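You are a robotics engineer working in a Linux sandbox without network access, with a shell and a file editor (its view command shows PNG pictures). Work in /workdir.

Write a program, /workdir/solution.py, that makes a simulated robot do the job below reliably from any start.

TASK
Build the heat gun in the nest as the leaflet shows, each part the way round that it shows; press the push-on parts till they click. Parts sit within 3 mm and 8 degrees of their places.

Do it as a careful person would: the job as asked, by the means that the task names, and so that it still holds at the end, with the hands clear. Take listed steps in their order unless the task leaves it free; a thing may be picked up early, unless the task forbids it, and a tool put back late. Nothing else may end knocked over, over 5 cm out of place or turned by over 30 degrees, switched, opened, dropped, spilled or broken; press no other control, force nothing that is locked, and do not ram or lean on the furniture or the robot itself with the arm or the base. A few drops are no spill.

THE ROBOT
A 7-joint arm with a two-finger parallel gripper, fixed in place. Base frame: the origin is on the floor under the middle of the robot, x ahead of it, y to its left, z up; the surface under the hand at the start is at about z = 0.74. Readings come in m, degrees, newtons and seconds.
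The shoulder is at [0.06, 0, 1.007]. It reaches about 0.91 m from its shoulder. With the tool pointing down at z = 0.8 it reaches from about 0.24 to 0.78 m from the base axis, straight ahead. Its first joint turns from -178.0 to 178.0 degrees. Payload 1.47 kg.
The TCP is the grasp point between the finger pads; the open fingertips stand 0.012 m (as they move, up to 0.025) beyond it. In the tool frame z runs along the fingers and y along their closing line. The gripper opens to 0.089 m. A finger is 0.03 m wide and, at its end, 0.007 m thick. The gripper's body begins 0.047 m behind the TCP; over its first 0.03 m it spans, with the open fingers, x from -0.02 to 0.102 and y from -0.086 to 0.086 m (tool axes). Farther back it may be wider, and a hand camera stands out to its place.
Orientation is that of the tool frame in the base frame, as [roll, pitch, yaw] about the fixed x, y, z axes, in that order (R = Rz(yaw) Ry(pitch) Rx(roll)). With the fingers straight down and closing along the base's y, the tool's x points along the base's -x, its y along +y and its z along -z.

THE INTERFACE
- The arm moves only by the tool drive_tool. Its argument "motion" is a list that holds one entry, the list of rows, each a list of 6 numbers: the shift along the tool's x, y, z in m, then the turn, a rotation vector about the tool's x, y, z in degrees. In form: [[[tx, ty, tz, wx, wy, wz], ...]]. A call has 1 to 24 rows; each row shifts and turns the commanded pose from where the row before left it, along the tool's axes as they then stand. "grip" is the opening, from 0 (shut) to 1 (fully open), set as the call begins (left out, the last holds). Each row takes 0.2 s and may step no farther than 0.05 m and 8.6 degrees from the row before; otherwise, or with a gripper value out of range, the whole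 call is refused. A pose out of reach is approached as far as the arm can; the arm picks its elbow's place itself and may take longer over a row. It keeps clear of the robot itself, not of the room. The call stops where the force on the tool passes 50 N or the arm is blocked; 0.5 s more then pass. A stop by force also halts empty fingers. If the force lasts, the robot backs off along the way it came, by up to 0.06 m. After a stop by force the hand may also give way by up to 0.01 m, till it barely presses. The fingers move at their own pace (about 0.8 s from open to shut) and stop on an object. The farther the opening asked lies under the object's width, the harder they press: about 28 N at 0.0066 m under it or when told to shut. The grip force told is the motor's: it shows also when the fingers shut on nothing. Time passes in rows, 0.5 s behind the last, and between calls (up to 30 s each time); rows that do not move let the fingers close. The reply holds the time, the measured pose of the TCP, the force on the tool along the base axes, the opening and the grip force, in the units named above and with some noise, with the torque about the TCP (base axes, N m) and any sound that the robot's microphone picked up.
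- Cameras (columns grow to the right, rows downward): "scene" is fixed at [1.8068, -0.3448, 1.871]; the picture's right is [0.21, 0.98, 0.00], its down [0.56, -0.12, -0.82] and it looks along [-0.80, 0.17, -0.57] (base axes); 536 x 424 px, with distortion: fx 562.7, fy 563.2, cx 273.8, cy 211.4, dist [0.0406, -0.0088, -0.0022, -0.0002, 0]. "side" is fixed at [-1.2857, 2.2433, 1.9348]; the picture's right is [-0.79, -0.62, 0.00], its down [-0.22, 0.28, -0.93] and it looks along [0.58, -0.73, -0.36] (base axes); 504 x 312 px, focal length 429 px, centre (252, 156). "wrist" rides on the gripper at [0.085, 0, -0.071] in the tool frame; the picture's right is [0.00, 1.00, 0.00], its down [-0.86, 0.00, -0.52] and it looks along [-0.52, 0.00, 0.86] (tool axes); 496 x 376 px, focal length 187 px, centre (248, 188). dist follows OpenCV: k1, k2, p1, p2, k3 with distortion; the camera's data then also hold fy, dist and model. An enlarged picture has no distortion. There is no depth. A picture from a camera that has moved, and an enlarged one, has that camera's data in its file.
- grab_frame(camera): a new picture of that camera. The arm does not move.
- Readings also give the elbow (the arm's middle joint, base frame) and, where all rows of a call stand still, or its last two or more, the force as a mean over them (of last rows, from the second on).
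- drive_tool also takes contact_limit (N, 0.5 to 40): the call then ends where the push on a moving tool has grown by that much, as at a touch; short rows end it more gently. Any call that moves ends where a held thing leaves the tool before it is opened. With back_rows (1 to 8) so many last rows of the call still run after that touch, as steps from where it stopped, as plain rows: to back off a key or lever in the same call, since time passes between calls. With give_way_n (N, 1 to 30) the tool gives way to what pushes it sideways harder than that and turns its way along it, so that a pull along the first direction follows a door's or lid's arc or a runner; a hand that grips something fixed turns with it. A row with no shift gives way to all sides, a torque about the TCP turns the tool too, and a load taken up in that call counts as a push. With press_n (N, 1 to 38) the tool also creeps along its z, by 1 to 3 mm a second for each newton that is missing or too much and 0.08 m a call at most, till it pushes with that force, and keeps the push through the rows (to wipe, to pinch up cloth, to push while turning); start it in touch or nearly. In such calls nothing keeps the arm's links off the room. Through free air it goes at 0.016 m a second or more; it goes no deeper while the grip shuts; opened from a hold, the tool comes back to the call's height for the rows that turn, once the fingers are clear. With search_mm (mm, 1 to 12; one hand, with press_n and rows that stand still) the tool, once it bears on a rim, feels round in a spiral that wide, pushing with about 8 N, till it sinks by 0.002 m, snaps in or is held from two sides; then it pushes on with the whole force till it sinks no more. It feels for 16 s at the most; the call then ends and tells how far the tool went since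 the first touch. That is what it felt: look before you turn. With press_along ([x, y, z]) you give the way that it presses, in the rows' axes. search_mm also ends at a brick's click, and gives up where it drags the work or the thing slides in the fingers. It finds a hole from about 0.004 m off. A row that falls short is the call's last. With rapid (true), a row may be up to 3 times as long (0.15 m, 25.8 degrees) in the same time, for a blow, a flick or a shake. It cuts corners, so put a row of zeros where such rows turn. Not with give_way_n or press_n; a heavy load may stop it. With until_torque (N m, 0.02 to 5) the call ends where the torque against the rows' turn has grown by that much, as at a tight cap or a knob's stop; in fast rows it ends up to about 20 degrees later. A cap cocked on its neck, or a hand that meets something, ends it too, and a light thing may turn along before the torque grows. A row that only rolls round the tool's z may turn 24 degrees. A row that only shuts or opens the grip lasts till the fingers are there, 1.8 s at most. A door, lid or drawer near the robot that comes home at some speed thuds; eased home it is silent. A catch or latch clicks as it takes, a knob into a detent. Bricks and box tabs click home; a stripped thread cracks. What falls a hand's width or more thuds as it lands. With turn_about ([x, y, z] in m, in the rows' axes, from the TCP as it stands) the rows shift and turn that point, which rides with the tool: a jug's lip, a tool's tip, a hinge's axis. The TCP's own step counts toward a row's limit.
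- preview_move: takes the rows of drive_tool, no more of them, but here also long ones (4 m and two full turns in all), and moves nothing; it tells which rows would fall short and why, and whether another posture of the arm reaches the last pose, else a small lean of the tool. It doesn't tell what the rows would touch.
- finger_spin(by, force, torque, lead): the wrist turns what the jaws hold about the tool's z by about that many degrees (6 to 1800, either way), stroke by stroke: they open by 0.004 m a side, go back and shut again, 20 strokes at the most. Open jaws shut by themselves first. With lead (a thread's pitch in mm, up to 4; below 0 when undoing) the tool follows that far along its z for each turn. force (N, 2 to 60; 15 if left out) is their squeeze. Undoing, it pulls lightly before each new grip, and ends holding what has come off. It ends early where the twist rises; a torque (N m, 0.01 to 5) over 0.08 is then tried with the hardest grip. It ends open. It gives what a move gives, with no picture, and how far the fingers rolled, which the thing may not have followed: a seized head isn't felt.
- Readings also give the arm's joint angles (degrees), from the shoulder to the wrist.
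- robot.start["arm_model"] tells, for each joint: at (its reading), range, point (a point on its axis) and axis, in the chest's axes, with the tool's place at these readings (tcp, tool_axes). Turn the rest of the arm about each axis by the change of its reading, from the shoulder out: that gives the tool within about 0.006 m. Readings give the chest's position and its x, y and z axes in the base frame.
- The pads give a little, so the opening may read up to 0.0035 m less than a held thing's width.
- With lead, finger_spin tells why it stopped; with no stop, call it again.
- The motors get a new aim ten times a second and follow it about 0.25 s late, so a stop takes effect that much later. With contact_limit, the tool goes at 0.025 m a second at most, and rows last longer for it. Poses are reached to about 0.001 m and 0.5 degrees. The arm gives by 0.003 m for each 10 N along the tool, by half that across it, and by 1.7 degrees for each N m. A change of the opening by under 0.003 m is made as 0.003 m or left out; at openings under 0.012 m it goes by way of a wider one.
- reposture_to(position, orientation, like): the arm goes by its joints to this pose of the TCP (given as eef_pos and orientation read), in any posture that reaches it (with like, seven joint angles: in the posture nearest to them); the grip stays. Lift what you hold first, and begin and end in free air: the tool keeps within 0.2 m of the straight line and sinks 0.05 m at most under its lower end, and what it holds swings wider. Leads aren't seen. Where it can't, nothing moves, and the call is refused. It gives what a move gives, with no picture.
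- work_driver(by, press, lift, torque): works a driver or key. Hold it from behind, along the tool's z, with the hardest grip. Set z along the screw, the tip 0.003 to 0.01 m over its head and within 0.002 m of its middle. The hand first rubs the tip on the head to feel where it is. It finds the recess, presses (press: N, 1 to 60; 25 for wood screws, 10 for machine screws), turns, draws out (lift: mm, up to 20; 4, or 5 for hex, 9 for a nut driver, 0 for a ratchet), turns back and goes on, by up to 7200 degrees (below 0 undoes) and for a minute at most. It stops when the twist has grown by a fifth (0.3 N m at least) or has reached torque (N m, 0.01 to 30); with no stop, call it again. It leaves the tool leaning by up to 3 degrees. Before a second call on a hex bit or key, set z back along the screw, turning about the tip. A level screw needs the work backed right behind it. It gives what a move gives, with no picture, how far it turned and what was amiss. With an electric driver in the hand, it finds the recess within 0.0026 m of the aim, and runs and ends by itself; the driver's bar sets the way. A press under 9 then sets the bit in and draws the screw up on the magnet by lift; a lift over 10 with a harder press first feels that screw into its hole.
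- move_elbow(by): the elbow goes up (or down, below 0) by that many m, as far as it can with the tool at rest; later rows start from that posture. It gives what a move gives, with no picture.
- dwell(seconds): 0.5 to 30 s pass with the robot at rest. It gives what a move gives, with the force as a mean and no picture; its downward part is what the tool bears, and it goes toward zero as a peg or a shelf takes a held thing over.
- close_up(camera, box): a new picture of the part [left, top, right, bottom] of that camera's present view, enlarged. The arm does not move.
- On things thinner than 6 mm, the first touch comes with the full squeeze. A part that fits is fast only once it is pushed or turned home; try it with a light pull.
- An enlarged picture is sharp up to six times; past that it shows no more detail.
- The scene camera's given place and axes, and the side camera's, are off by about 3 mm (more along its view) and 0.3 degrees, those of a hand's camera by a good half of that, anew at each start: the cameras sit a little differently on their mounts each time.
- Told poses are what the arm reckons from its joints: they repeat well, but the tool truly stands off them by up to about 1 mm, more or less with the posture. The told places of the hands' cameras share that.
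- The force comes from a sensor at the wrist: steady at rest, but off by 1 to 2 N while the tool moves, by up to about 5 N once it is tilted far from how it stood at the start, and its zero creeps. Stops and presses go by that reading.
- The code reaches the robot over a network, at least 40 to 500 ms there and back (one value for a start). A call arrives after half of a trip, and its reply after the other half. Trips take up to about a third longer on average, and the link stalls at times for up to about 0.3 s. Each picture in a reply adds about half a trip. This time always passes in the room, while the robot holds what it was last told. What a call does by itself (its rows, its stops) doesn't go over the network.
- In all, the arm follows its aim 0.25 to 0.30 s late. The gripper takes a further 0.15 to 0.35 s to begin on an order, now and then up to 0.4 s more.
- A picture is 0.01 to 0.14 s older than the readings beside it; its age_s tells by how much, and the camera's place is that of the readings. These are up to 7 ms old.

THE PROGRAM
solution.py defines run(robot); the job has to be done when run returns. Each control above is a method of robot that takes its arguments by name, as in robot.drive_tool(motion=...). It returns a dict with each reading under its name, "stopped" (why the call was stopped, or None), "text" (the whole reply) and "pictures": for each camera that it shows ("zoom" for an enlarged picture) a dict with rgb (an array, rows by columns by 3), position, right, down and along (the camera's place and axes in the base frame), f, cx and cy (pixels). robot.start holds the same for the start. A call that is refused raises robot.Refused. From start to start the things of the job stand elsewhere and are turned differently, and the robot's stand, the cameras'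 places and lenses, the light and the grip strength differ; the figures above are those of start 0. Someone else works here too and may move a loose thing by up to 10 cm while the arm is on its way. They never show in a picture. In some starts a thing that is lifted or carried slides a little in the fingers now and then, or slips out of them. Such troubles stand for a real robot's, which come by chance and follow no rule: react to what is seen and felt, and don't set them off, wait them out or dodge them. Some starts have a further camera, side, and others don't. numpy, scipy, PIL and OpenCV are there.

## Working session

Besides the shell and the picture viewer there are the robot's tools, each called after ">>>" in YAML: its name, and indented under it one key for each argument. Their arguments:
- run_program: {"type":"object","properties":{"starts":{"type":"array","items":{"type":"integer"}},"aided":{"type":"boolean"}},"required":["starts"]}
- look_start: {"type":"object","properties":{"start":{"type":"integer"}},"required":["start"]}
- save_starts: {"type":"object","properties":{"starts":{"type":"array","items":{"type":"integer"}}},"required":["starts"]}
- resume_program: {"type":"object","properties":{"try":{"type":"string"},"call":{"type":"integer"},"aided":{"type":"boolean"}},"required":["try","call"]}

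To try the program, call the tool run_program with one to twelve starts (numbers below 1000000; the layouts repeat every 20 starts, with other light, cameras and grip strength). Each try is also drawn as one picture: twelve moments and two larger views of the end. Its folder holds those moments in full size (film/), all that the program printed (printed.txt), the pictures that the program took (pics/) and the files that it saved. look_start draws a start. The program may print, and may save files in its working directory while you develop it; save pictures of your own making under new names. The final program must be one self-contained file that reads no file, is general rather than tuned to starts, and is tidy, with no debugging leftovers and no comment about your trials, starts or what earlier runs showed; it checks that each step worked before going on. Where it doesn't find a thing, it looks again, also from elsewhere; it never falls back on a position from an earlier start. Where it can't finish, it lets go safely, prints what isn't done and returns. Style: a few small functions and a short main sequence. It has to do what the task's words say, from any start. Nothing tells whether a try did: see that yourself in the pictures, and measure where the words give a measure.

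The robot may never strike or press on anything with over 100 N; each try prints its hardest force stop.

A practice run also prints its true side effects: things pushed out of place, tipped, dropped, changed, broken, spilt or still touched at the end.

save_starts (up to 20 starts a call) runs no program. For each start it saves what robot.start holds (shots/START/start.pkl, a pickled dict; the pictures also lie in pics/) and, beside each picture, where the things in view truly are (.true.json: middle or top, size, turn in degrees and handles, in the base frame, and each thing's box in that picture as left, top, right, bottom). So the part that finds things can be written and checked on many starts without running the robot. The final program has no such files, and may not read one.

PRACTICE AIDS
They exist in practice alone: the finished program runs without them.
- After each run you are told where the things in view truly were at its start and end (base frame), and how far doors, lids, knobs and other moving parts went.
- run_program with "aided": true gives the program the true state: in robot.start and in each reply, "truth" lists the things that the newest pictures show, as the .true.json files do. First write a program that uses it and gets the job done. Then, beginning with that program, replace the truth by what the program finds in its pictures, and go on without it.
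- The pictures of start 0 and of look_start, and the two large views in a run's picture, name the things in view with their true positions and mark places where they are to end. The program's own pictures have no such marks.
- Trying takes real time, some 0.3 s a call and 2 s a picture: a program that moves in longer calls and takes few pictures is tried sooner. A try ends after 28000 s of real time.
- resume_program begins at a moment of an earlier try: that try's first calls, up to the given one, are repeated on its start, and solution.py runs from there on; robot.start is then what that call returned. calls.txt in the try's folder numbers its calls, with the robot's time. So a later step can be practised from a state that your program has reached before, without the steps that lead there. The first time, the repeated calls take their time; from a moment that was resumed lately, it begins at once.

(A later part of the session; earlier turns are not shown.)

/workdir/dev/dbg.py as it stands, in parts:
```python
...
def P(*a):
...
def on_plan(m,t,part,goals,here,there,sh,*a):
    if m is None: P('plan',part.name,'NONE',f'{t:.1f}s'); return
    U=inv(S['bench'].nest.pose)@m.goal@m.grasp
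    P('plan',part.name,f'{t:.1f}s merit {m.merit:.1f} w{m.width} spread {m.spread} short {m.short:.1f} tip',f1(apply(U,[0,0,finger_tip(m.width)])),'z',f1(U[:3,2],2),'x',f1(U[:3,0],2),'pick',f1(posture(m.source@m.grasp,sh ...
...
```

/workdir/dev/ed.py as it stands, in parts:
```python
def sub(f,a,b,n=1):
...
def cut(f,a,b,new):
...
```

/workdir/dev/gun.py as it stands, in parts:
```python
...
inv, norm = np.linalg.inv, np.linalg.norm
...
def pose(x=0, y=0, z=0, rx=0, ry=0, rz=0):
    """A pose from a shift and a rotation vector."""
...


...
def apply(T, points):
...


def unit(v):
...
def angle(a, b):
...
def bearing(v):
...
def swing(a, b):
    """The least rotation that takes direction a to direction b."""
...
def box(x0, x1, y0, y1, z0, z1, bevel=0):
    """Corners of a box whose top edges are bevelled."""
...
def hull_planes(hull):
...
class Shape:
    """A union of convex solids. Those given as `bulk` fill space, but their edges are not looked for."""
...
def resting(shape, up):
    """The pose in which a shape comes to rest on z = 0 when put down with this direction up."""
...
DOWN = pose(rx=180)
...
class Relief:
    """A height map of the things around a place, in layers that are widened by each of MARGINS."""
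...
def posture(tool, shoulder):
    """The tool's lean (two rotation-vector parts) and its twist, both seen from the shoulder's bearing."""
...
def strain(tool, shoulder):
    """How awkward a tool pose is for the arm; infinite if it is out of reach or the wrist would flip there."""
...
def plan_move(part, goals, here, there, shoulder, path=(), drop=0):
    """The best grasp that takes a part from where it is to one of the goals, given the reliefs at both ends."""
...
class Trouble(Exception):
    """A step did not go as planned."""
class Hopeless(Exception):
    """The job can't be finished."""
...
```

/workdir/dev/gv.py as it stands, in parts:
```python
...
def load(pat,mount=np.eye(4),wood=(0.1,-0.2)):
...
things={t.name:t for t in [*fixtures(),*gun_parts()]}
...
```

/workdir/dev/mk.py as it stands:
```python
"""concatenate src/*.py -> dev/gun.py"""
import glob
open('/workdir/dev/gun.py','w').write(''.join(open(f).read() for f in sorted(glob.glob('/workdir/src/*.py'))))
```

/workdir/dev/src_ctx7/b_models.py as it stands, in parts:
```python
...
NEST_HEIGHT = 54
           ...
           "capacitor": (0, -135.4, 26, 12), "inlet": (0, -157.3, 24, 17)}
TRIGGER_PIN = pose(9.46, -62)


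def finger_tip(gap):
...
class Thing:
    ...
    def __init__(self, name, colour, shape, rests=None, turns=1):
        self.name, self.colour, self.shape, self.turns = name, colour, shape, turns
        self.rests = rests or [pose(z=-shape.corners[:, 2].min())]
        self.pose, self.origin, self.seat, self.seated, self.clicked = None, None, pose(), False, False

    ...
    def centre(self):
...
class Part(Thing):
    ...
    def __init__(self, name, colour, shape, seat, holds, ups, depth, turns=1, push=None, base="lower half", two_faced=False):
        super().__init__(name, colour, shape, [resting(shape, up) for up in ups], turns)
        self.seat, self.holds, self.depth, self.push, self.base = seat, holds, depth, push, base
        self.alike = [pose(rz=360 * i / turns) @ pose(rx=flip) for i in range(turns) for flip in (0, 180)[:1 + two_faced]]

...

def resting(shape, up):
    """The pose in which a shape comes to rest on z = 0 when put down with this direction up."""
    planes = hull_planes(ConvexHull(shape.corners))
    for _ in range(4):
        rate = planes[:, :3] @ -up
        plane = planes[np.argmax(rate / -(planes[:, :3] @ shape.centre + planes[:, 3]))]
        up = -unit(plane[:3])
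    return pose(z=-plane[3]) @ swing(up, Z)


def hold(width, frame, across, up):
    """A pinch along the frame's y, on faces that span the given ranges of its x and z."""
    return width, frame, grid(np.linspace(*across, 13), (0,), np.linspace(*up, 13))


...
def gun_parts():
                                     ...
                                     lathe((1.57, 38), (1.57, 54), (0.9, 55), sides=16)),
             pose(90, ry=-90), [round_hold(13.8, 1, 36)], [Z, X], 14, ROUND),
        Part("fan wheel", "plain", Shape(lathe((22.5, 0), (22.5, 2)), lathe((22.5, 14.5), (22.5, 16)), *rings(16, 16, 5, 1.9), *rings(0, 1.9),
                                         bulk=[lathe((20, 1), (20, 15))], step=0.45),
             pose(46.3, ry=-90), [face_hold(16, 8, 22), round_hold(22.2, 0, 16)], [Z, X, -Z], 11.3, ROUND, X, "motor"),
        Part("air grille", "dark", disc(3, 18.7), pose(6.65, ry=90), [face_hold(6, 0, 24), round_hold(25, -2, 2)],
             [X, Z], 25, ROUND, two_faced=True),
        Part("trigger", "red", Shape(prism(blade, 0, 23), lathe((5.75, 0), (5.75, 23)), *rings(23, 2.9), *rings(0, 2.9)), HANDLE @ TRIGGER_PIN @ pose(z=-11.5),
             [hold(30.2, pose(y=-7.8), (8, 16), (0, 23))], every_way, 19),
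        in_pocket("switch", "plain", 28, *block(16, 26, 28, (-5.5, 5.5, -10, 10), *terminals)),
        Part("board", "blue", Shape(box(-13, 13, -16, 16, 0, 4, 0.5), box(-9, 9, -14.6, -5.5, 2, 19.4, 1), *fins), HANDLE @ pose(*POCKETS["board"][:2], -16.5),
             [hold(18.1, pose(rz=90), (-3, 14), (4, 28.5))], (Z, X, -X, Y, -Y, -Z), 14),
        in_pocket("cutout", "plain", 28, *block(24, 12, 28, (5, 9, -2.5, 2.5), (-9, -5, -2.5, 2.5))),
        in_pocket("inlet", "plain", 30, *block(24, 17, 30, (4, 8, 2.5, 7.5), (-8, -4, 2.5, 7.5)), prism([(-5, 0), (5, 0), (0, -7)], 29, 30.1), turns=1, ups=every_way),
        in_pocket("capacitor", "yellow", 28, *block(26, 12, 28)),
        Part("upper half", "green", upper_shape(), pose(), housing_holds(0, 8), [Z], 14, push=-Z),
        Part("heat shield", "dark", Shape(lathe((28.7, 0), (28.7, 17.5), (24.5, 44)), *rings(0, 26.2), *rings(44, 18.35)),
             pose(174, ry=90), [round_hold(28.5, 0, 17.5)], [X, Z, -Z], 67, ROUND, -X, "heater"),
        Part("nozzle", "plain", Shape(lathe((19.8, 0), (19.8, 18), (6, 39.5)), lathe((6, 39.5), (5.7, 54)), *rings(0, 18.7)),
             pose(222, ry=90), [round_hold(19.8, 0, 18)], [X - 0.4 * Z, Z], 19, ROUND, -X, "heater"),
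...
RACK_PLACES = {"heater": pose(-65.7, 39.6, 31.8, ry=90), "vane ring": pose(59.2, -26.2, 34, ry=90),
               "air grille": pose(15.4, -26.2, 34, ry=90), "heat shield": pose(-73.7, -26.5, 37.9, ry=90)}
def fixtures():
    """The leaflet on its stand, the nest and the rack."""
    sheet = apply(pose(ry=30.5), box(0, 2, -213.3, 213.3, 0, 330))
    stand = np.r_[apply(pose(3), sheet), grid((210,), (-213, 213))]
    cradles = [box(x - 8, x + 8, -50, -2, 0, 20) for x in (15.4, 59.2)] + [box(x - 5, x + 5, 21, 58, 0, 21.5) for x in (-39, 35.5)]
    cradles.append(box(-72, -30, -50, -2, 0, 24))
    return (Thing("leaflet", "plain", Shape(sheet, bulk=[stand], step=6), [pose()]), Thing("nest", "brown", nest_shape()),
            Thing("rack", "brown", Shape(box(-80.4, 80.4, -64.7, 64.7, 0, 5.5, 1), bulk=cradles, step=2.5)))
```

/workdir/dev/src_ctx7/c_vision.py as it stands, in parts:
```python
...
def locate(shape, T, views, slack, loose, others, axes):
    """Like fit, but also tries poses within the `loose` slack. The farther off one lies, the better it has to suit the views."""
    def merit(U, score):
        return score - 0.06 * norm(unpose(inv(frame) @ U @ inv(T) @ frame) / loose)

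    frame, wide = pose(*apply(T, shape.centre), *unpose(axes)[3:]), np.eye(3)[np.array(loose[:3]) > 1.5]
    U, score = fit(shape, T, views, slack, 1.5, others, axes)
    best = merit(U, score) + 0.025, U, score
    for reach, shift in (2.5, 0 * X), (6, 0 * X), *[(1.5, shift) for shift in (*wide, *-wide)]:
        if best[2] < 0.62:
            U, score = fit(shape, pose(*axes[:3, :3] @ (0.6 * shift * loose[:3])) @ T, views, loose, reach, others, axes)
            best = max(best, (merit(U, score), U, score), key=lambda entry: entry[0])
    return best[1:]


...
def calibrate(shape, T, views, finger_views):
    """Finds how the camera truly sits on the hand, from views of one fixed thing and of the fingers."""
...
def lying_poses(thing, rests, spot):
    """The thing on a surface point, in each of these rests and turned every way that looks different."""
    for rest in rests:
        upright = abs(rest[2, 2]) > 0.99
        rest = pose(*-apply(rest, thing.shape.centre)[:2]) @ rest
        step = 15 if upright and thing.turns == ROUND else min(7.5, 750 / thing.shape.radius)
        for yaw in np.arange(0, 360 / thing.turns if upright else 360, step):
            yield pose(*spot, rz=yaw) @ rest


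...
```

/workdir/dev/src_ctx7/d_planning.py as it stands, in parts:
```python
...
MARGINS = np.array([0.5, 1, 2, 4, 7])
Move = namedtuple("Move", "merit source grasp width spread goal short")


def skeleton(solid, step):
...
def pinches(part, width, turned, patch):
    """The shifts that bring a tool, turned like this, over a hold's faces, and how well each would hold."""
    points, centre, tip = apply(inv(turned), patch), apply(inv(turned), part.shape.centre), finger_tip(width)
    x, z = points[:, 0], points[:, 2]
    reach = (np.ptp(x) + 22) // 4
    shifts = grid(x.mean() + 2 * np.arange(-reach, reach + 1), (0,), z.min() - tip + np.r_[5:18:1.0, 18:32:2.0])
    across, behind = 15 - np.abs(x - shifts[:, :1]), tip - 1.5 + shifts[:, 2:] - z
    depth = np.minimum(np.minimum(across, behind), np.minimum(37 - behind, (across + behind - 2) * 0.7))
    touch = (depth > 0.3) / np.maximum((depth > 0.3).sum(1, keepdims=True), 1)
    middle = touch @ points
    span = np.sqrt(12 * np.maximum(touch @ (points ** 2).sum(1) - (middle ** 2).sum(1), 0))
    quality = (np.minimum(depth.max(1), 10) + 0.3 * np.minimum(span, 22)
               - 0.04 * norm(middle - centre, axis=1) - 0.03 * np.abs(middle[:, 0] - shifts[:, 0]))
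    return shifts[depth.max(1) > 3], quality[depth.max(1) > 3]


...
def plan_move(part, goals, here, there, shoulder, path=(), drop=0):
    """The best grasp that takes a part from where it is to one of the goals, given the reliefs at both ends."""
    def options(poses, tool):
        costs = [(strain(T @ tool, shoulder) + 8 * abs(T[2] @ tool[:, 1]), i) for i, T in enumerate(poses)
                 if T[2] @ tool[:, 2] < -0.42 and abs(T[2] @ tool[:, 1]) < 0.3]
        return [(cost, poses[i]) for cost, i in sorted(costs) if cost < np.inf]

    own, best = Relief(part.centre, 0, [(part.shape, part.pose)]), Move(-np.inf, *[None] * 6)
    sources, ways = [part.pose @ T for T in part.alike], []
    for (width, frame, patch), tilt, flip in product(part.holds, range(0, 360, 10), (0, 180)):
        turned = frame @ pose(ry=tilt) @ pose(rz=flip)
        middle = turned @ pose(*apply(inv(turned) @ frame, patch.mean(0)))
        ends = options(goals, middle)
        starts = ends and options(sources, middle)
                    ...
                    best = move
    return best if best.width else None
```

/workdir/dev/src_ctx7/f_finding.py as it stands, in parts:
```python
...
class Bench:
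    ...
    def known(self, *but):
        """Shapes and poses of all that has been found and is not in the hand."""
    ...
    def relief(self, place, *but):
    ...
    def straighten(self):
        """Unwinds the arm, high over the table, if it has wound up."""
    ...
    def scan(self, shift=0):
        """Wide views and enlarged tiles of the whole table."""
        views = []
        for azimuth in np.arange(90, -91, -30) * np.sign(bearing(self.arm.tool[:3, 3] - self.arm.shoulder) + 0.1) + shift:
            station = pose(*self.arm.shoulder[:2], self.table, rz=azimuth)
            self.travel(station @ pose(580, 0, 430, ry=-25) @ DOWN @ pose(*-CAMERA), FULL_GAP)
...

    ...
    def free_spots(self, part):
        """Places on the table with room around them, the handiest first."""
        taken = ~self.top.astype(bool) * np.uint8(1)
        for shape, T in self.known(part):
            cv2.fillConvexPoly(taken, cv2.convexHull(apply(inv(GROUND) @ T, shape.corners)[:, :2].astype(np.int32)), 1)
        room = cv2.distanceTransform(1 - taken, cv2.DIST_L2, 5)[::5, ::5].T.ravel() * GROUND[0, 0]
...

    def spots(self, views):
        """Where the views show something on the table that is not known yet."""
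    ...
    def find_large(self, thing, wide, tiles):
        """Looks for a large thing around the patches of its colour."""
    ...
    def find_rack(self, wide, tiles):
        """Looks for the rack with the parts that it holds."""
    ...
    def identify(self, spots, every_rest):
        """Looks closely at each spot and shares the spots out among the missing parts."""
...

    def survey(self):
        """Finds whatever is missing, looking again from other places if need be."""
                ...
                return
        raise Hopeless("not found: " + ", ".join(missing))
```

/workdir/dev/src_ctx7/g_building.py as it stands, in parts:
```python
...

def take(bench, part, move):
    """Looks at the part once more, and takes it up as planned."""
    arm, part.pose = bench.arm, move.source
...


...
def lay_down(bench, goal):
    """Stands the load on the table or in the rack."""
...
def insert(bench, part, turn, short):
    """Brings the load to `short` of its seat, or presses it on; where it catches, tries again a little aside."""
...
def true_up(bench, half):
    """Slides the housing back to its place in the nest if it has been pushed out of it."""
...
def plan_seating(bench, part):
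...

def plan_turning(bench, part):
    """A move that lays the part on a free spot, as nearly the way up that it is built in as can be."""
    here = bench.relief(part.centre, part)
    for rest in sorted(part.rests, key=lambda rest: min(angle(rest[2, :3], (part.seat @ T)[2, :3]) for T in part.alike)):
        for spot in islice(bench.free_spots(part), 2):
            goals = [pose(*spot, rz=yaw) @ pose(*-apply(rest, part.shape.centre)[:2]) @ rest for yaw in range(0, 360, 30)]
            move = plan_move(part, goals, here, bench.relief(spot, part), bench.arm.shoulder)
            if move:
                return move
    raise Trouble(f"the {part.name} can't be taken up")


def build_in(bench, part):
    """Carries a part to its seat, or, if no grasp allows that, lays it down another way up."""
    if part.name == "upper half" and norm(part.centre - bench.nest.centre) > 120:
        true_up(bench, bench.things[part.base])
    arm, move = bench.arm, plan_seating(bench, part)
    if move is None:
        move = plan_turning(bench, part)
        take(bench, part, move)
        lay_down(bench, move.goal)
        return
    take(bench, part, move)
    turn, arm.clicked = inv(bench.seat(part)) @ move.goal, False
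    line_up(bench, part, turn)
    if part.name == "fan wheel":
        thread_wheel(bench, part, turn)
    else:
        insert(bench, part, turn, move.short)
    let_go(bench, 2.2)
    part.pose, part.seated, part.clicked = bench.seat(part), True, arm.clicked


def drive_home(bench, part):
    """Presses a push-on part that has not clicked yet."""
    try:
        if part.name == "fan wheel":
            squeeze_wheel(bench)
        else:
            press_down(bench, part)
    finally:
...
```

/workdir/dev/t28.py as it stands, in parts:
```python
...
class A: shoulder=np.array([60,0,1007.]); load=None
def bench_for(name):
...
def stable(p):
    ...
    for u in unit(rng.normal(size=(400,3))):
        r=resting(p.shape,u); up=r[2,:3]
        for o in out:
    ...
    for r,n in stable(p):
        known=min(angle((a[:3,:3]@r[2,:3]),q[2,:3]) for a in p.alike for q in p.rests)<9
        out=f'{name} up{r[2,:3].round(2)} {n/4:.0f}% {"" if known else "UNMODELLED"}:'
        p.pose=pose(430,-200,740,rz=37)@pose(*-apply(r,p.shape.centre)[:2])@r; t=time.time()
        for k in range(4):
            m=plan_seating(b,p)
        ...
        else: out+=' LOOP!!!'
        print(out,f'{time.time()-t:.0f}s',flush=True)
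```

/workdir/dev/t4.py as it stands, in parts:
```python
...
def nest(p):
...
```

```bash
cd /workdir && grep -n -A12 "plan knob" runs/037_start12/log.txt | cut -c1-200 | head -50; grep "search knob" runs/037_start12/log.txt;  grep -B8 -A22 "left the tool" runs/037_start11/log.txt | cut -c1-260; python - <<'E'
import pickle,glob
for s in range(20):
    for f in glob.glob(f'shots/{s}/start.pkl'):
        d=pickle.load(open(f,'rb')); print(s,d['eef_pos'],d['orientation'],d['joint angles'])
E
```

```text
1043:   plan knob NONE 28.3s
1044-  > plan_turning knob
1045:   plan knob NONE 25.1s
1046:   plan knob NONE 25.8s
1047:   plan knob NONE 8.1s
1048:   plan knob NONE 8.5s
1049:   plan knob NONE 0.2s
1050:   plan knob NONE 0.2s
1051-   !! plan_turning the knob can't be taken up
1052-  !! build_in the knob can't be taken up
1053- > recover 
1054-  #558 t1334 1r [0.0 0.0 0.0] {'grip': 1} -> [564.2 -43.1 874.1] F[1.2 0.4 -0.2] M[-0.08 0.17 0.00] J[-17 5 82 50] g88.9/0 
1055-  #559 t1335 1r [0.0 -0.0 0.0]  -> [564.2 -43.1 874.1] F[1.3 0.3 0.0] M[-0.07 0.17 0.00] J[-17 5 82 50] g88.9/0 
1056-  #560 t1339 17r [-61.1 44.6 -8.7] {'grip': 1} -> [484.0 -22.0 882.1] F[1.3 0.4 -0.1] M[-0.06 0.18 0.01] J[-12 -1 1 48] g88.9/0 
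1057-     lack(gun) [0.64 -0.03 0.39] [0.20 0.00 -0.13]
1058-  #563 t1343 7r [-95.3 26.7 14.1] {'grip': 1} -> [386.9 -41.5 868.1] F[1.4 0.0 -0.6] M[-0.01 0.19 0.00] J[-12 -6 5 45] g88.9/0 
1059-     lack(gun) [-0.02 -0.06 0.20] [0.20 -0.10 -0.05]
1060-  search knob 564 0.67 [475.1 -49.8 749.2]
1061-  search knob 564 0.37 [469.9 -51.1 751.3]
1062-  search knob 564 0.51 [475.1 -49.8 745.4]
--
1069:   plan knob 1.6s merit 10.6 w22 spread 6.0 short 0.0 tip [75.3 -0.3 31.8] z [-0.00 -0.00 -1.00] x [-0.26 0.97 -0.00] pick [-0 0 7] place [0 0 1]
1070-  > take knob
1071-   > sight knob
1072-    #569 t1360 20r [-18.9 325.5 8.6] {'grip': 0.383} -> [399.8 -49.8 860.4] F[1.2 0.6 -0.4] M[-0.10 0.17 -0.01] J[-13 -5 -5 44] g33.4/0 
1073-       lack(gun) [-0.07 0.48 -0.14] [0.10 0.30 0.20]
1074-    #571 t1363 9r [75.1 0.2 69.4]  -> [475.0 -50.5 790.9] F[1.6 0.1 -0.2] M[-0.03 0.21 0.00] J[-12 3 -9 32] g33.4/0 
1075-    fit knob [570, 572] [0.26 -0.17 0.12 0.17 0.08 -0.97] score 0.57 [0.65 0.61]
1076-   #573 t1366 4r [-0.2 0.0 10.0]  -> [475.4 -50.2 780.8] F[1.5 0.4 -0.5] M[-0.08 0.21 0.00] J[-12 5 -10 30] g33.4/0 
1077-      lack(gun) [-0.08 -0.40 -0.01] [-0.12 0.17 0.17]
1078-   #574 t1367 3r [-0.2 -0.0 0.0]  -> [475.0 -50.2 780.7] F[1.1 0.0 -0.5] M[-0.02 0.14 0.00] J[-12 4 -9 30] g33.4/0 
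1079-      lack(gun) [-0.17 -0.08 0.09] [0.08 -0.03 -0.23]
1080-   #575 t1369 5r [-0.1 -0.0 13.4] {'contact_limit': 6} -> [475.1 -50.3 767.3] F[1.3 0.4 -0.4] M[-0.07 0.17 0.01] J[-11 5 -10 27] g33.4/0 
1081-      lack(gun) [-0.27 -0.18 0.04] [0.08 -0.03 -0.13]
search knob 72 0.62 [568.8 -27.3 749.2]
  search knob 564 0.67 [475.1 -49.8 749.2]
  search knob 564 0.37 [469.9 -51.1 751.3]
  search knob 564 0.51 [475.1 -49.8 745.4]
   #231 t560 6r [-11.9 -0.0 10.0] {'contact_limit': 6} -> [419.0 -198.0 766.9] F[0.1 0.2 -0.7] M[0.07 -0.05 0.07] J[-24 61 -156 71] g56.8/0 
      lack(gun) [0.66 -0.21 -0.47] [-0.04 0.11 0.04]
   #232 t562 1r [0.0 0.0 0.0] {'grip': 0.0} -> [418.9 -197.9 767.0] F[0.1 0.4 -0.7] M[0.05 -0.05 0.05] J[-24 61 -156 71] g44.9/28 
  > lay_down 
   #233 t568 24r [100.9 13.0 -78.8]  -> [436.4 -205.7 885.5] F[0.4 0.6 -0.1] M[-0.02 0.08 0.13] J[-32 24 -54 86] g44.9/28 
   #234 t572 15r [60.6 3.3 56.8]  -> [447.1 -209.4 804.1] F[0.3 0.4 -0.1] M[0.02 0.09 0.17] J[-35 19 -14 94] g44.9/28 
   > measure_hold 
    fit fan wheel [235] [0.03 -0.05 -0.76 0.00 0.69 -0.00] score 0.75 [0.79]
   #236 t574 13r [24.4 0.2 28.5] {'contact_limit': 2.5} -> [447.7 -209.6 774.8] F[0.2 0.7 -0.2] M[-0.01 0.10 0.22] J[-34 20 -14 92] g33.1/1 stopped in row 10: the held thing left the tool; the commanded pose is now the measured one
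   !! lay_down the fan wheel is not where it was
  !! build_in the fan wheel is not where it was
 > recover 
  #237 t576 1r [0.0 0.0 0.0] {'grip': 0.373} -> [447.7 -209.8 774.8] F[0.0 0.6 -0.1] M[0.00 0.06 0.20] J[-34 20 -14 92] g32.9/0 
  #238 t577 3r [-67.3 0.3 -78.0]  -> [447.8 -209.6 878.5] F[0.4 0.2 -0.6] M[0.05 0.13 0.17] J[-36 16 -12 103] g32.9/0 
  #239 t582 10r [-99.6 1.3 28.4] {'grip': 1} -> [355.8 -159.8 892.2] F[0.3 0.4 -0.3] M[-0.05 0.03 0.01] J[-38 -20 16 52] g88.3/0 
     lack(gun) [-0.35 0.07 0.22] [0.00 -0.10 -0.09]
  search fan wheel 240 0.31 [415.7 -199.8 769.6]
  #242 t585 6r [-34.6 5.6 23.8] {'grip': 1} -> [323.2 -147.4 868.9] F[0.1 0.4 -0.3] M[-0.06 0.00 0.03] J[-37 -23 18 50] g88.3/0 
     lack(gun) [0.54 -0.35 -0.42] [-0.00 0.00 0.16]
  search fan wheel 243 0.84 [399.6 -188.3 748.3]
  search fan wheel 243 0.32 [387.0 -191.9 762.9]
  search fan wheel 243 0.83 [399.6 -188.3 748.8]
  #244 t591 10r [28.1 -99.9 0.1] {'grip': 1} -> [385.7 -65.8 868.7] F[0.5 0.5 -0.3] M[-0.10 0.07 0.01] J[-32 -15 12 47] g88.3/0 
     lack(gun) [-0.04 0.06 -0.22] [-0.20 0.20 -0.22]
 > build_in fan wheel
  > plan_seating fan wheel
   plan fan wheel NONE 21.7s
  > plan_turning fan wheel
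   plan fan wheel 5.0s merit 5.9 w44.4 spread 6.0 short 0.0 tip [500.7 -132.4 -42.9] z [-0.32 -0.56 -0.76] x [0.38 0.66 -0.65] pick [50 0 90] place [1 40 -2]
  > take fan wheel
   > sight fan wheel
0 [0.4742, 0.2175, 1.0705] [-180.0, 0.0, -180.0] [27.9, -2.2, -0.2, 102.4, 0.0, 79.8, -152.3]
1 [0.4652, -0.2628, 1.0201] [-180.0, 0.0, 180.0] [-29.5, 0.9, -3.5, 107.1, 0.1, 72.0, 147.0]
2 [0.386, 0.3687, 1.0782] [-180.0, 0.0, -179.9] [48.3, 2.7, 0.2, 95.5, 0.0, 81.8, -131.6]
3 [0.4655, -0.2611, 1.0258] [-180.0, 0.0, 179.9] [-29.3, 0.8, -3.4, 106.3, 0.0, 72.9, 147.3]
4 [0.4376, 0.0238, 1.075] [-180.0, 0.1, -180.0] [80.8, -43.0, -53.0, 116.5, -33.1, 92.2, -144.9]
5 [0.4578, 0.0683, 0.999] [179.9, 0.0, -179.9] [55.7, -18.9, -41.1, 125.8, -13.1, 69.1, -159.2]
6 [0.408, 0.2185, 1.0367] [-180.0, 0.0, -180.0] [54.3, -14.1, -19.8, 119.3, -4.9, 74.1, -143.6]
7 [0.4527, 0.0957, 1.0295] [180.0, -0.1, 180.0] [55.6, -18.4, -36.6, 121.4, -11.3, 73.9, -156.4]
8 [0.4241, 0.3251, 1.0149] [179.9, 0.0, 179.9] [39.5, 1.9, 2.3, 106.8, 0.0, 71.2, -138.1]
9 [0.4628, -0.0078, 0.9977] [-180.0, 0.0, -179.9] [84.0, 63.2, -117.0, 121.3, 53.2, 96.4, 133.9]
10 [0.4907, -0.1851, 1.0383] [179.9, 0.0, -180.0] [-23.0, -2.1, -0.3, 107.5, 0.1, 74.5, 156.7]
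11 [0.3798, 0.376, 1.089] [180.0, 0.2, 180.0] [49.3, 3.1, 0.4, 93.3, -0.1, 83.5, -130.3]
12 [0.4248, 0.0395, 1.0617] [180.0, 0.0, 179.9] [81.2, -44.9, -51.6, 120.5, -33.6, 91.1, -141.2]
13 [0.3928, -0.2457, 1.0439] [-179.9, 0.1, -180.0] [-39.9, -12.8, 3.2, 117.8, 0.7, 74.9, 143.0]
14 [0.286, -0.2596, 1.0946] [-180.0, 0.0, -180.0] [-47.5, -25.7, -1.1, 120.6, -0.5, 85.0, 131.6]
15 [0.4229, 0.1329, 1.0275] [-180.0, 0.0, 179.9] [70.0, -25.1, -41.8, 124.5, -17.0, 75.4, -144.6]
16 [0.4551, 0.0835, 1.0407] [-179.9, 0.0, -180.0] [53.7, -18.5, -36.0, 119.7, -11.2, 75.8, -158.1]
17 [0.4406, -0.3025, 1.0413] [-179.8, 0.1, 180.0] [-35.7, 1.1, -2.8, 103.4, 0.0, 75.3, 141.5]
18 [0.384, -0.0778, 1.0839] [-180.0, 0.0, 180.0] [-34.5, -29.5, 15.6, 124.1, 7.7, 84.5, 158.5]
19 [0.3643, 0.2856, 1.1005] [180.0, 0.0, 180.0] [41.2, -11.6, 1.7, 107.3, 0.4, 84.2, -137.2]
```

```bash
cd /workdir/dev && cat > t29.py <<'E'
from t28 import *
name=sys.argv[1]; b,p=bench_for(name); up0,up1=eval(sys.argv[2]),eval(sys.argv[3]); drop=float(sys.argv[4]) if len(sys.argv)>4 else 0
r=resting(p.shape,up0); rest=resting(p.shape,up1)
for yaw in range(0,360,30):
    p.pose=pose(480,0,740,rz=yaw)@pose(*-apply(r,p.shape.centre)[:2])@r; spot=np.array([430,-200,740.])
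    t=time.time()
    m=plan_move(p,[pose(*spot, rz=y) @ pose(*-apply(rest, p.shape.centre)[:2]) @ rest for y in range(0, 360, 30)],Relief(p.centre,740,[]),Relief(spot,740,[]),A.shoulder,(),drop)
    print(yaw,f'm{m.merit:.1f} w{m.width} sh{m.short:.1f} pick{posture(m.source@m.grasp,A.shoulder).round()} place{posture(m.goal@m.grasp,A.shoulder).round()}' if m else 'NONE',f'{time.time()-t:.0f}s',flush=True)
E
python t29.py capacitor Y Z & python t29.py knob X Z > /tmp/b.txt; wait; cat /tmp/b.txt
python - <<'E'
from gv import *
SH=np.array([60,0,1007.])
for r in (300,400,500,600):
    print('r',r)
    for d in range(0,181,30):
        row=''
        for cam in (0,180):
            ok=[l for l in range(0,70,5) if all(strain(pose(60+r,0,z,rz=d)@pose(ry=-l)@pose(rz=cam)@DOWN,SH)<np.inf for z in (770,880))]
            row+=f'  cam {"up" if cam==0 else "down"} {min(ok,default=None)}..{max(ok,default=None)}'
        print(' dir',d,row)
E
```

```text
0 m4.4 w26 sh0.0 pick[60.  2. 92.] place[ 1. 30. -2.] 2s
30 m4.3 w26 sh0.0 pick[ 51.  31. 122.] place[ 1. 30. -2.] 2s
60 m3.6 w26 sh0.0 pick[ 15.  26. -29.] place[60.  2. 92.] 2s
90 m3.7 w26 sh0.0 pick[-0. 30. -0.] place[60.  2. 92.] 1s
120 m3.6 w26 sh0.0 pick[-15.  26.  29.] place[60.  2. 92.] 2s
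150 m4.3 w26 sh0.0 pick[ -51.   31. -122.] place[ 1. 30. -2.] 2s
180 m4.4 w26 sh0.0 pick[-60.   2. -92.] place[ 1. 30. -2.] 2s
210 m2.0 w26 sh0.0 pick[-26. -14. 119.] place[60.  2. 92.] 1s
240 NONE 0s
270 NONE 0s
300 NONE 0s
330 m2.0 w26 sh0.0 pick[  26.  -14. -119.] place[60.  2. 92.] 1s
0 NONE 0s
30 NONE 0s
60 NONE 1s
90 NONE 3s
120 NONE 3s
150 NONE 2s
180 NONE 2s
210 NONE 3s
240 NONE 3s
270 NONE 3s
300 NONE 2s
330 NONE 0s
r 300
 dir 0   cam up 0..10  cam down None..None
 dir 30   cam up 0..10  cam down 0..10
 dir 60   cam up 0..35  cam down 0..35
 dir 90   cam up 0..65  cam down 0..65
 dir 120   cam up 0..60  cam down 0..65
 dir 150   cam up 0..40  cam down 0..65
 dir 180   cam up None..None  cam down 0..65
r 400
 dir 0   cam up 0..10  cam down None..None
 dir 30   cam up 0..15  cam down 0..15
 dir 60   cam up 0..40  cam down 0..40
 dir 90   cam up 0..65  cam down 0..65
 dir 120   cam up 0..60  cam down 0..65
 dir 150   cam up 0..40  cam down 0..65
 dir 180   cam up None..None  cam down 0..65
r 500
 dir 0   cam up 0..15  cam down None..None
 dir 30   cam up 0..20  cam down 0..20
 dir 60   cam up 0..65  cam down 0..60
 dir 90   cam up 0..65  cam down 0..65
 dir 120   cam up 0..60  cam down 0..65
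 dir 150   cam up 0..40  cam down 0..55
 dir 180   cam up None..None  cam down 0..45
r 600
 dir 0   cam up 0..20  cam down None..None
 dir 30   cam up 0..25  cam down 0..25
 dir 60   cam up 0..65  cam down 0..60
 dir 90   cam up 0..65  cam down 0..65
 dir 120   cam up 0..45  cam down 0..45
 dir 150   cam up 0..25  cam down 0..25
 dir 180   cam up None..None  cam down 0..20
```

```bash
cd /workdir && cat dev/ed.py && python - <<'E'
import sys; sys.path.insert(0,'dev')
from ed import *
B='src/b_models.py'
cut(B,'def resting(shape, up):','def hold(width','''def grounded(shape, T):
    """The pose shifted so that the shape stands on z = 0, its centre over the origin."""
    return pose(*-apply(T, shape.centre)[:2], -apply(T, shape.corners)[:, 2].min()) @ T


def settled(shape, T):
    """The grounded pose in which a shape comes to rest when it is put down turned like T."""
    planes, up = hull_planes(ConvexHull(shape.corners)), T[2, :3]
    for _ in range(4):
        up = -unit(planes[np.argmax(planes[:, :3] @ up / (planes[:, :3] @ shape.centre + planes[:, 3])), :3])
    return grounded(shape, swing(T[:3, :3] @ up, Z) @ T)


def tipped(shape, rest, tilt):
    """Grounded poses, tilted off a rest, from which the shape surely falls back into it."""
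    turns = [np.r_[0, 0, 0, tilt * axis] for axis in (X, Y, -X, -Y)[:4 if tilt else 1]]
    return [grounded(shape, pose(*turn) @ rest) for turn in turns if angle(settled(shape, pose(*1.3 * turn) @ rest)[2, :3], rest[2, :3]) < 3]


''')
sub(B,'self.rests = rests or [pose(z=-shape.corners[:, 2].min())]','self.rests = rests or [grounded(shape, pose())]')
sub(B,'[resting(shape, up) for up in ups]','[settled(shape, swing(up, Z)) for up in ups]')
sub(B,'Shape(sheet, bulk=[stand], step=6), [pose()])','Shape(sheet, bulk=[stand], step=6))')
sub(B,'[hold(30.2, pose(y=-7.8), (8, 16), (0, 23))], every_way, 19)','[hold(30.2, pose(y=-7.8), (8, 16), (0, 23)), hold(22.7, pose(5.5, 1, rz=100), (0, 0), (0, 23))], every_way, 19)')
sub(B,'[hold(18.1, pose(rz=90), (-3, 14), (4, 28.5))], (Z, X, -X, Y, -Y, -Z), 14)','[hold(18.1, pose(rz=90), (-3, 14), (4, 28.5)), hold(28.6, pose(y=-0.3), (-8, 8), (4, 18)), hold(26, pose(rz=90), (-16, 16), (0, 3.5))],\n             (*every_way, Y - Z), 14)')
sub(B,'TRIGGER_PIN = pose(9.46, -62)\n','TRIGGER_PIN = pose(9.46, -62)\nMUZZLE_ROOM = Shape(box(215, 295, -45, 45, -NEST_HEIGHT, 0))\n')
sub('src/c_vision.py','        rest = pose(*-apply(rest, thing.shape.centre)[:2]) @ rest\n','')
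D='src/d_planning.py'
sub(D,'Move = namedtuple("Move", "merit source grasp width spread goal short")\n','Move = namedtuple("Move", "merit source grasp width spread goal short")\nNO_MOVE = Move(-np.inf, *[None] * 6)\n')
sub(D,'[(part.shape, part.pose)]), Move(-np.inf, *[None] * 6)','[(part.shape, part.pose)]), NO_MOVE')
sub(D,'    return best if best.width else None','    return best')
sub(D,'''    quality = (np.minimum(depth.max(1), 10) + 0.3 * np.minimum(span, 22)
               - 0.04 * norm(middle - centre, axis=1) - 0.03 * np.abs(middle[:, 0] - shifts[:, 0]))
    return shifts[depth.max(1) > 3], quality[depth.max(1) > 3]''','''    depth = depth.max(1)
    quality = (np.minimum(depth, 10) - 3 * np.maximum(3 - depth, 0) + 0.3 * np.minimum(span, 22)
               - 0.04 * norm(middle - centre, axis=1) - 0.03 * np.abs(middle[:, 0] - shifts[:, 0]))
    return shifts[depth > 1.5], quality[depth > 1.5]''')
sub(D,'np.r_[5:18:1.0, 18:32:2.0]','np.r_[3:18:1.0, 18:32:2.0]')
F='src/f_finding.py'
sub(F,'''        views = []
        for azimuth in''','''        views = []
        self.straighten()
        for azimuth in''')
sub(F,'for shape, T in self.known(part):\n            cv2.fill','for shape, T in *self.known(part), (MUZZLE_ROOM, self.nest.pose):\n            cv2.fill')
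cut(F,'    def survey(self):','        raise Hopeless("not found','''    def find_missing(self, shift, every_rest):
        wide, tiles = self.scan(shift)
        for thing in self.leaflet, self.nest, self.things["lower half"], self.things["upper half"]:
            if thing.pose is None:
                self.find_large(thing, wide, tiles)
        if self.rack.pose is None:
            self.find_rack(wide, tiles)
        if self.leaflet.pose is not None and self.nest.pose is not None:
            if np.allclose(self.arm.mount, pose()):
                self.calibrate()
            self.identify(self.spots(tiles), every_rest)

    def survey(self):
        """Finds whatever is missing, looking again from other places if need be."""
        for shift in 0, 15, -8:
            with suppress(Trouble):
                self.find_missing(shift, every_rest=shift < 0)
            missing = [name for name, thing in self.things.items() if thing.pose is None]
            if not missing:
                return
''')
G='src/g_building.py'
cut(G,'def plan_turning(','    take(bench, part, move)\n    turn, arm.clicked','''def plan_turning(bench, part):
    """A move that lays the part on a free spot: nearer to the way up that it is built in, or else turned round a quarter."""
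    def way_off(T):
        return min(angle(T[2, :3], (part.seat @ U)[2, :3]) for U in part.alike)

    here, shoulder, best = bench.relief(part.centre, part), bench.arm.shoulder, NO_MOVE
    choices = [(3 + way_off(rest) / 45 + tilt / 15, tipped(part.shape, rest, tilt), range(0, 360, 30))
               for rest in part.rests if way_off(rest) < way_off(part.pose) - 25 for tilt in (0, 20, 40)]
    choices.append((18, [settled(part.shape, part.pose)], range(70, 151, 20)))
    for spot in islice(bench.free_spots(part), 2):
        there, swept = bench.relief(spot, part), bearing(spot - shoulder) - bearing(part.centre - shoulder)
        for cost, poses, yaws in sorted(choices, key=lambda choice: choice[0]):
            move = plan_move(part, [pose(*spot, rz=swept + yaw) @ T for T in poses for yaw in yaws], here, there, shoulder)
            if move.merit - cost > best.merit:
                best = move._replace(merit=move.merit - cost)
            if best.merit > 0:
                return best
    return best


def lay_anew(bench, part, move):
    if move is NO_MOVE:
        raise Trouble(f"the {part.name} can't be taken up")
    take(bench, part, move)
    lay_down(bench, move.goal)
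    part.pose = pose(*part.centre[:2], bench.table) @ settled(part.shape, part.pose)


def clear_muzzle(bench):
    """Moves aside the small parts that the gun's front end would come to hang over."""
    planes = MUZZLE_ROOM.faces[0] @ inv(bench.nest.pose)
    for part in bench.parts:
        if not part.seated and part.name not in RACK_PLACES and (planes @ np.r_[part.centre, 1]).max() < part.shape.radius < 50:
            lay_anew(bench, part, plan_turning(bench, part))


def build_in(bench, part):
    """Carries a part to its seat, or, if no grasp does that well, lays it down another way."""
    if part.name == "heater":
        clear_muzzle(bench)
    if part.name == "upper half" and norm(part.centre - bench.nest.centre) > 120:
        true_up(bench, bench.things[part.base])
    arm, move = bench.arm, plan_seating(bench, part)
    turning = plan_turning(bench, part) if move.merit < 1 else NO_MOVE
    if turning.merit >= move.merit:
        return lay_anew(bench, part, turning)
''')
sub('dev/dbg.py',"if m is None: P('plan'","if m is gun.NO_MOVE: P('plan'")
E
cd dev && python - <<'E'
s=open('t28.py').read()
s=s.replace("r=resting(p.shape,u)","r=settled(p.shape,swing(u,Z))")
a=s.index("        for k in range(4):"); b=s.index("        print(out")
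s=s[:a]+'''        for k in range(5):
            m=plan_seating(b,p); u=plan_turning(b,p) if m.merit<1 else NO_MOVE
            if m.merit>u.merit: out+=f' seat m{m.merit:.1f} w{m.width} sh{m.short:.1f}'; break
            if u is NO_MOVE: out+=' NO PICK'; break
            p.pose=pose(*apply(u.goal,p.shape.centre)[:2],740)@settled(p.shape,u.goal); out+=f' ->{p.pose[2,:3].round(1)} tip{angle(p.pose[2,:3],u.goal[2,:3]):.0f} m{u.merit:.1f}'
        else: out+=' LOOP!!!'
'''+s[b:]
s=s.replace("        known=min","        if n<14: continue\n        known=min")
open('t28.py','w').write(s)
E
(python t28.py "lower half" heater "vane ring" motor "fan wheel" "air grille" trigger switch > /tmp/a.txt & python t28.py board cutout inlet capacitor "upper half" "heat shield" nozzle knob "grip pad" > /tmp/b.txt; wait; cat /tmp/a.txt /tmp/b.txt)
```

```text
def sub(f,a,b,n=1):
    f='/workdir/'+f; s=open(f).read(); assert s.count(a)>=1,(f,a); assert n==0 or s.count(a)==n,(f,a,s.count(a)); open(f,'w').write(s.replace(a,b))
def cut(f,a,b,new):
    f='/workdir/'+f; s=open(f).read(); i=s.index(a); j=s.index(b,i) if b else len(s); open(f,'w').write(s[:i]+new+s[j:])
lower half up[ 0. -0.  1.] 56% : seat m12.5 w42 sh0.0 1s
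lower half up[ 0.05 -0.03 -1.  ] 40% UNMODELLED: ->[ 0. -0. -1.] tip0 m-8.8 ->[ 0. -0. -1.] tip0 m-10.2 ->[ 0. -0. -1.] tip0 m-10.2 ->[ 0. -0. -1.] tip0 m-8.8 ->[ 0. -0. -1.] tip0 m-7.2 LOOP!!! 25s
heater up[ 0.19 -0.98 -0.03] 96% : seat m12.3 w34.9 sh0.0 1s
vane ring up[ 0. -0.  1.] 89% : ->[ 1. -0.  0.] tip0 m-6.0 seat m10.9 w8 sh1.1 80s
vane ring up[-0.92 -0.38  0.  ] 11% : seat m10.1 w8 sh1.5 7s
motor up[ 0.2  -0.98  0.  ] 94% : seat m4.4 w27.6 sh5.6 2s
motor up[ 0. -0.  1.] 6% : seat m2.3 w27.6 sh4.8 7s
fan wheel up[ 0. -0.  1.] 35% : ->[1. 0. 0.] tip0 m2.8 seat m9.4 w16 sh0.0 45s
fan wheel up[-0.92 -0.38  0.  ] 33% : seat m9.3 w16 sh0.0 16s
fan wheel up[ 0.  0. -1.] 32% : ->[ 1. -0.  0.] tip0 m2.9 seat m9.5 w16 sh0.0 44s
air grille up[ 0. -0.  1.] 93% : ->[ 1. -0.  0.] tip0 m-13.2 seat m14.0 w6 sh0.0 87s
air grille up[-0.92 -0.38  0.  ] 7% : seat m13.4 w6 sh0.2 3s
trigger up[-0.98 -0.17  0.  ] 27% : ->[-0. -0.  1.] tip20 m-5.1 seat m10.7 w30.2 sh1.3 6s
trigger up[-0. -0.  1.] 17% : seat m10.6 w30.2 sh1.3 1s
trigger up[-0. -0. -1.] 17% : ->[ 0.9  0.4 -0. ] tip20 m0.8 NO PICK 6s
trigger up[ 0.9   0.44 -0.  ] 16% : NO PICK 2s
trigger up[0.06 1.   0.  ] 9% : ->[-0. -0.  1.] tip20 m-2.8 seat m10.9 w30.2 sh1.3 4s
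trigger up[-0. -1.  0.] 8% : NO PICK 3s
trigger up[ 0.18 -0.98  0.  ] 5% UNMODELLED: ->[ 0.2 -1.   0. ] tip0 m-13.0 ->[ 0.2 -1.   0. ] tip0 m-13.2 ->[-0. -0.  1.] tip20 m-9.3 seat m10.8 w30.2 sh1.3 19s
switch up[ 1.  0. -0.] 52% : ->[0. 0. 1.] tip0 m5.5 seat m12.2 w26 sh1.2 4s
switch up[ 0. -1.  0.] 25% : ->[0. 0. 1.] tip20 m4.5 seat m12.2 w26 sh1.2 2s
switch up[-0.  0. -1.] 17% : ->[-0.  1. -0.] tip0 m3.8 ->[0. 0. 1.] tip0 m6.0 seat m12.0 w26 sh1.2 5s
switch up[ 0. -0.  1.] 7% : seat m12.0 w26 sh1.2 1s
board up[-0.99 -0.   -0.16] 25% : ->[0. 0. 1.] tip0 m0.5 seat m11.0 w18.1 sh0.7 3s
board up[ 0. -0.  1.] 21% : seat m10.9 w18.1 sh0.7 1s
board up[ 0.99  0.   -0.16] 16% : ->[0. 0. 1.] tip0 m0.5 seat m11.0 w18.1 sh0.7 2s
board up[ 0.   -1.   -0.08] 13% : ->[-0. -0.  1.] tip40 m4.1 seat m11.0 w18.1 sh0.7 3s
board up[ 0.    1.   -0.09] 10% : ->[0. 0. 1.] tip0 m5.4 seat m11.0 w18.1 sh0.7 3s
board up[-0.    0.65 -0.76] 8% : ->[-0.   1.  -0.1] tip0 m6.4 seat m1.8 w18.1 sh4.7 4s
board up[ 0. -0. -1.] 7% : ->[-0.   1.  -0.1] tip0 m4.1 seat m1.8 w18.1 sh4.7 3s
cutout up[ 0. -1.  0.] 63% : ->[-0. -1.  0.] tip0 m-5.1 ->[ 0. -1.  0.] tip0 m-5.3 ->[0. 0. 1.] tip0 m0.6 seat m6.6 w24 sh1.3 10s
cutout up[-1. -0.  0.] 22% : ->[0. 0. 1.] tip0 m6.1 seat m6.6 w24 sh1.3 5s
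cutout up[-0.  0. -1.] 11% : ->[ 1. -0.  0.] tip0 m3.9 ->[ 1. -0.  0.] tip0 m-3.5 ->[0. 0. 1.] tip0 m5.2 seat m6.6 w24 sh1.3 11s
cutout up[ 0. -0.  1.] 4% : seat m6.8 w24 sh1.3 2s
inlet up[ 0.  1. -0.] 25% : seat m1.3 w24 sh3.8 1s
inlet up[ 0. -1.  0.] 25% : ->[-0. -1.  0.] tip0 m-3.6 ->[ 0. -1.  0.] tip0 m-3.8 ->[0. 0. 1.] tip0 m6.1 seat m14.1 w24 sh0.3 6s
inlet up[-1. -0.  0.] 18% : seat m7.6 w17 sh0.0 1s
inlet up[-0.  0. -1.] 14% : ->[ 1. -0.  0.] tip0 m3.5 ->[ 1. -0.  0.] tip0 m-3.5 seat m4.0 w17 sh1.6 6s
inlet up[ 1. -0.  0.] 11% : ->[ 0. -0.  1.] tip20 m4.8 seat m14.3 w24 sh0.3 2s
inlet up[ 0. -0.  1.] 6% : seat m14.0 w24 sh0.3 1s
capacitor up[ 0. -1.  0.] 65% : ->[-0. -1.  0.] tip0 m-5.1 ->[ 0. -1.  0.] tip0 m-5.3 ->[0. 0. 1.] tip0 m0.6 seat m5.0 w26 sh1.3 10s
capacitor up[-1. -0. -0.] 20% : ->[0. 0. 1.] tip0 m6.1 seat m5.0 w26 sh1.3 4s
capacitor up[ 0.  0. -1.] 12% : ->[ 1. -0.  0.] tip0 m3.9 ->[ 1. -0.  0.] tip0 m-3.5 ->[0. 0. 1.] tip0 m5.2 seat m5.0 w26 sh1.3 11s
capacitor up[ 0. -0.  1.] 4% : seat m5.2 w26 sh1.3 3s
upper half up[-0.08  0.05 -1.  ] 56% UNMODELLED: ->[-0.1  0.1 -1. ] tip0 m-6.8 ->[-0.1  0.1 -1. ] tip0 m-7.0 ->[-0.1  0.1 -1. ] tip0 m-6.8 ->[-0.1  0.1 -1. ] tip0 m-6.8 ->[-0.1  0.1 -1. ] tip0 m-6.9 LOOP!!! 21s
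upper half up[ 0. -0.  1.] 42% : seat m6.3 w58 sh0.0 1s
heat shield up[ 0.19 -0.97 -0.16] 65% : seat m9.7 w57.0 sh0.0 1s
heat shield up[ 0. -0.  1.] 22% : seat m5.2 w57.0 sh0.0 3s
heat shield up[-0. -0. -1.] 13% : ->[ 1.  -0.  -0.2] tip0 m5.3 seat m10.1 w57.0 sh0.0 25s
nozzle up[ 0.18 -0.91 -0.36] 85% : seat m8.8 w39.6 sh0.0 1s
nozzle up[ 0. -0.  1.] 14% : seat m5.6 w39.6 sh0.0 4s
knob up[ 0.2  -0.98  0.  ] 48% : NO PICK 2s
knob up[ 0.  0. -1.] 33% : ->[ 0.  0. -1.] tip0 m-6.9 ->[-0. -0. -1.] tip0 m-6.8 ->[-0.  0. -1.] tip0 m-6.9 ->[-0.  0. -1.] tip0 m-6.9 ->[-0. -0. -1.] tip0 m-6.8 LOOP!!! 143s
knob up[ 0. -0.  1.] 19% : seat m10.7 w22 sh0.0 2s
grip pad up[ 0.  0. -1.] 42% : ->[ 1. -0. -0.] tip0 m-5.7 ->[-0.  0.  1.] tip20 m4.8 seat m10.2 w64 sh0.0 17s
grip pad up[ 0. -0.  1.] 34% : seat m10.2 w23 sh0.0 2s
grip pad up[-1. -0.  0.] 20% : ->[ 0. -0.  1.] tip20 m4.8 seat m10.2 w64 sh0.0 8s
```

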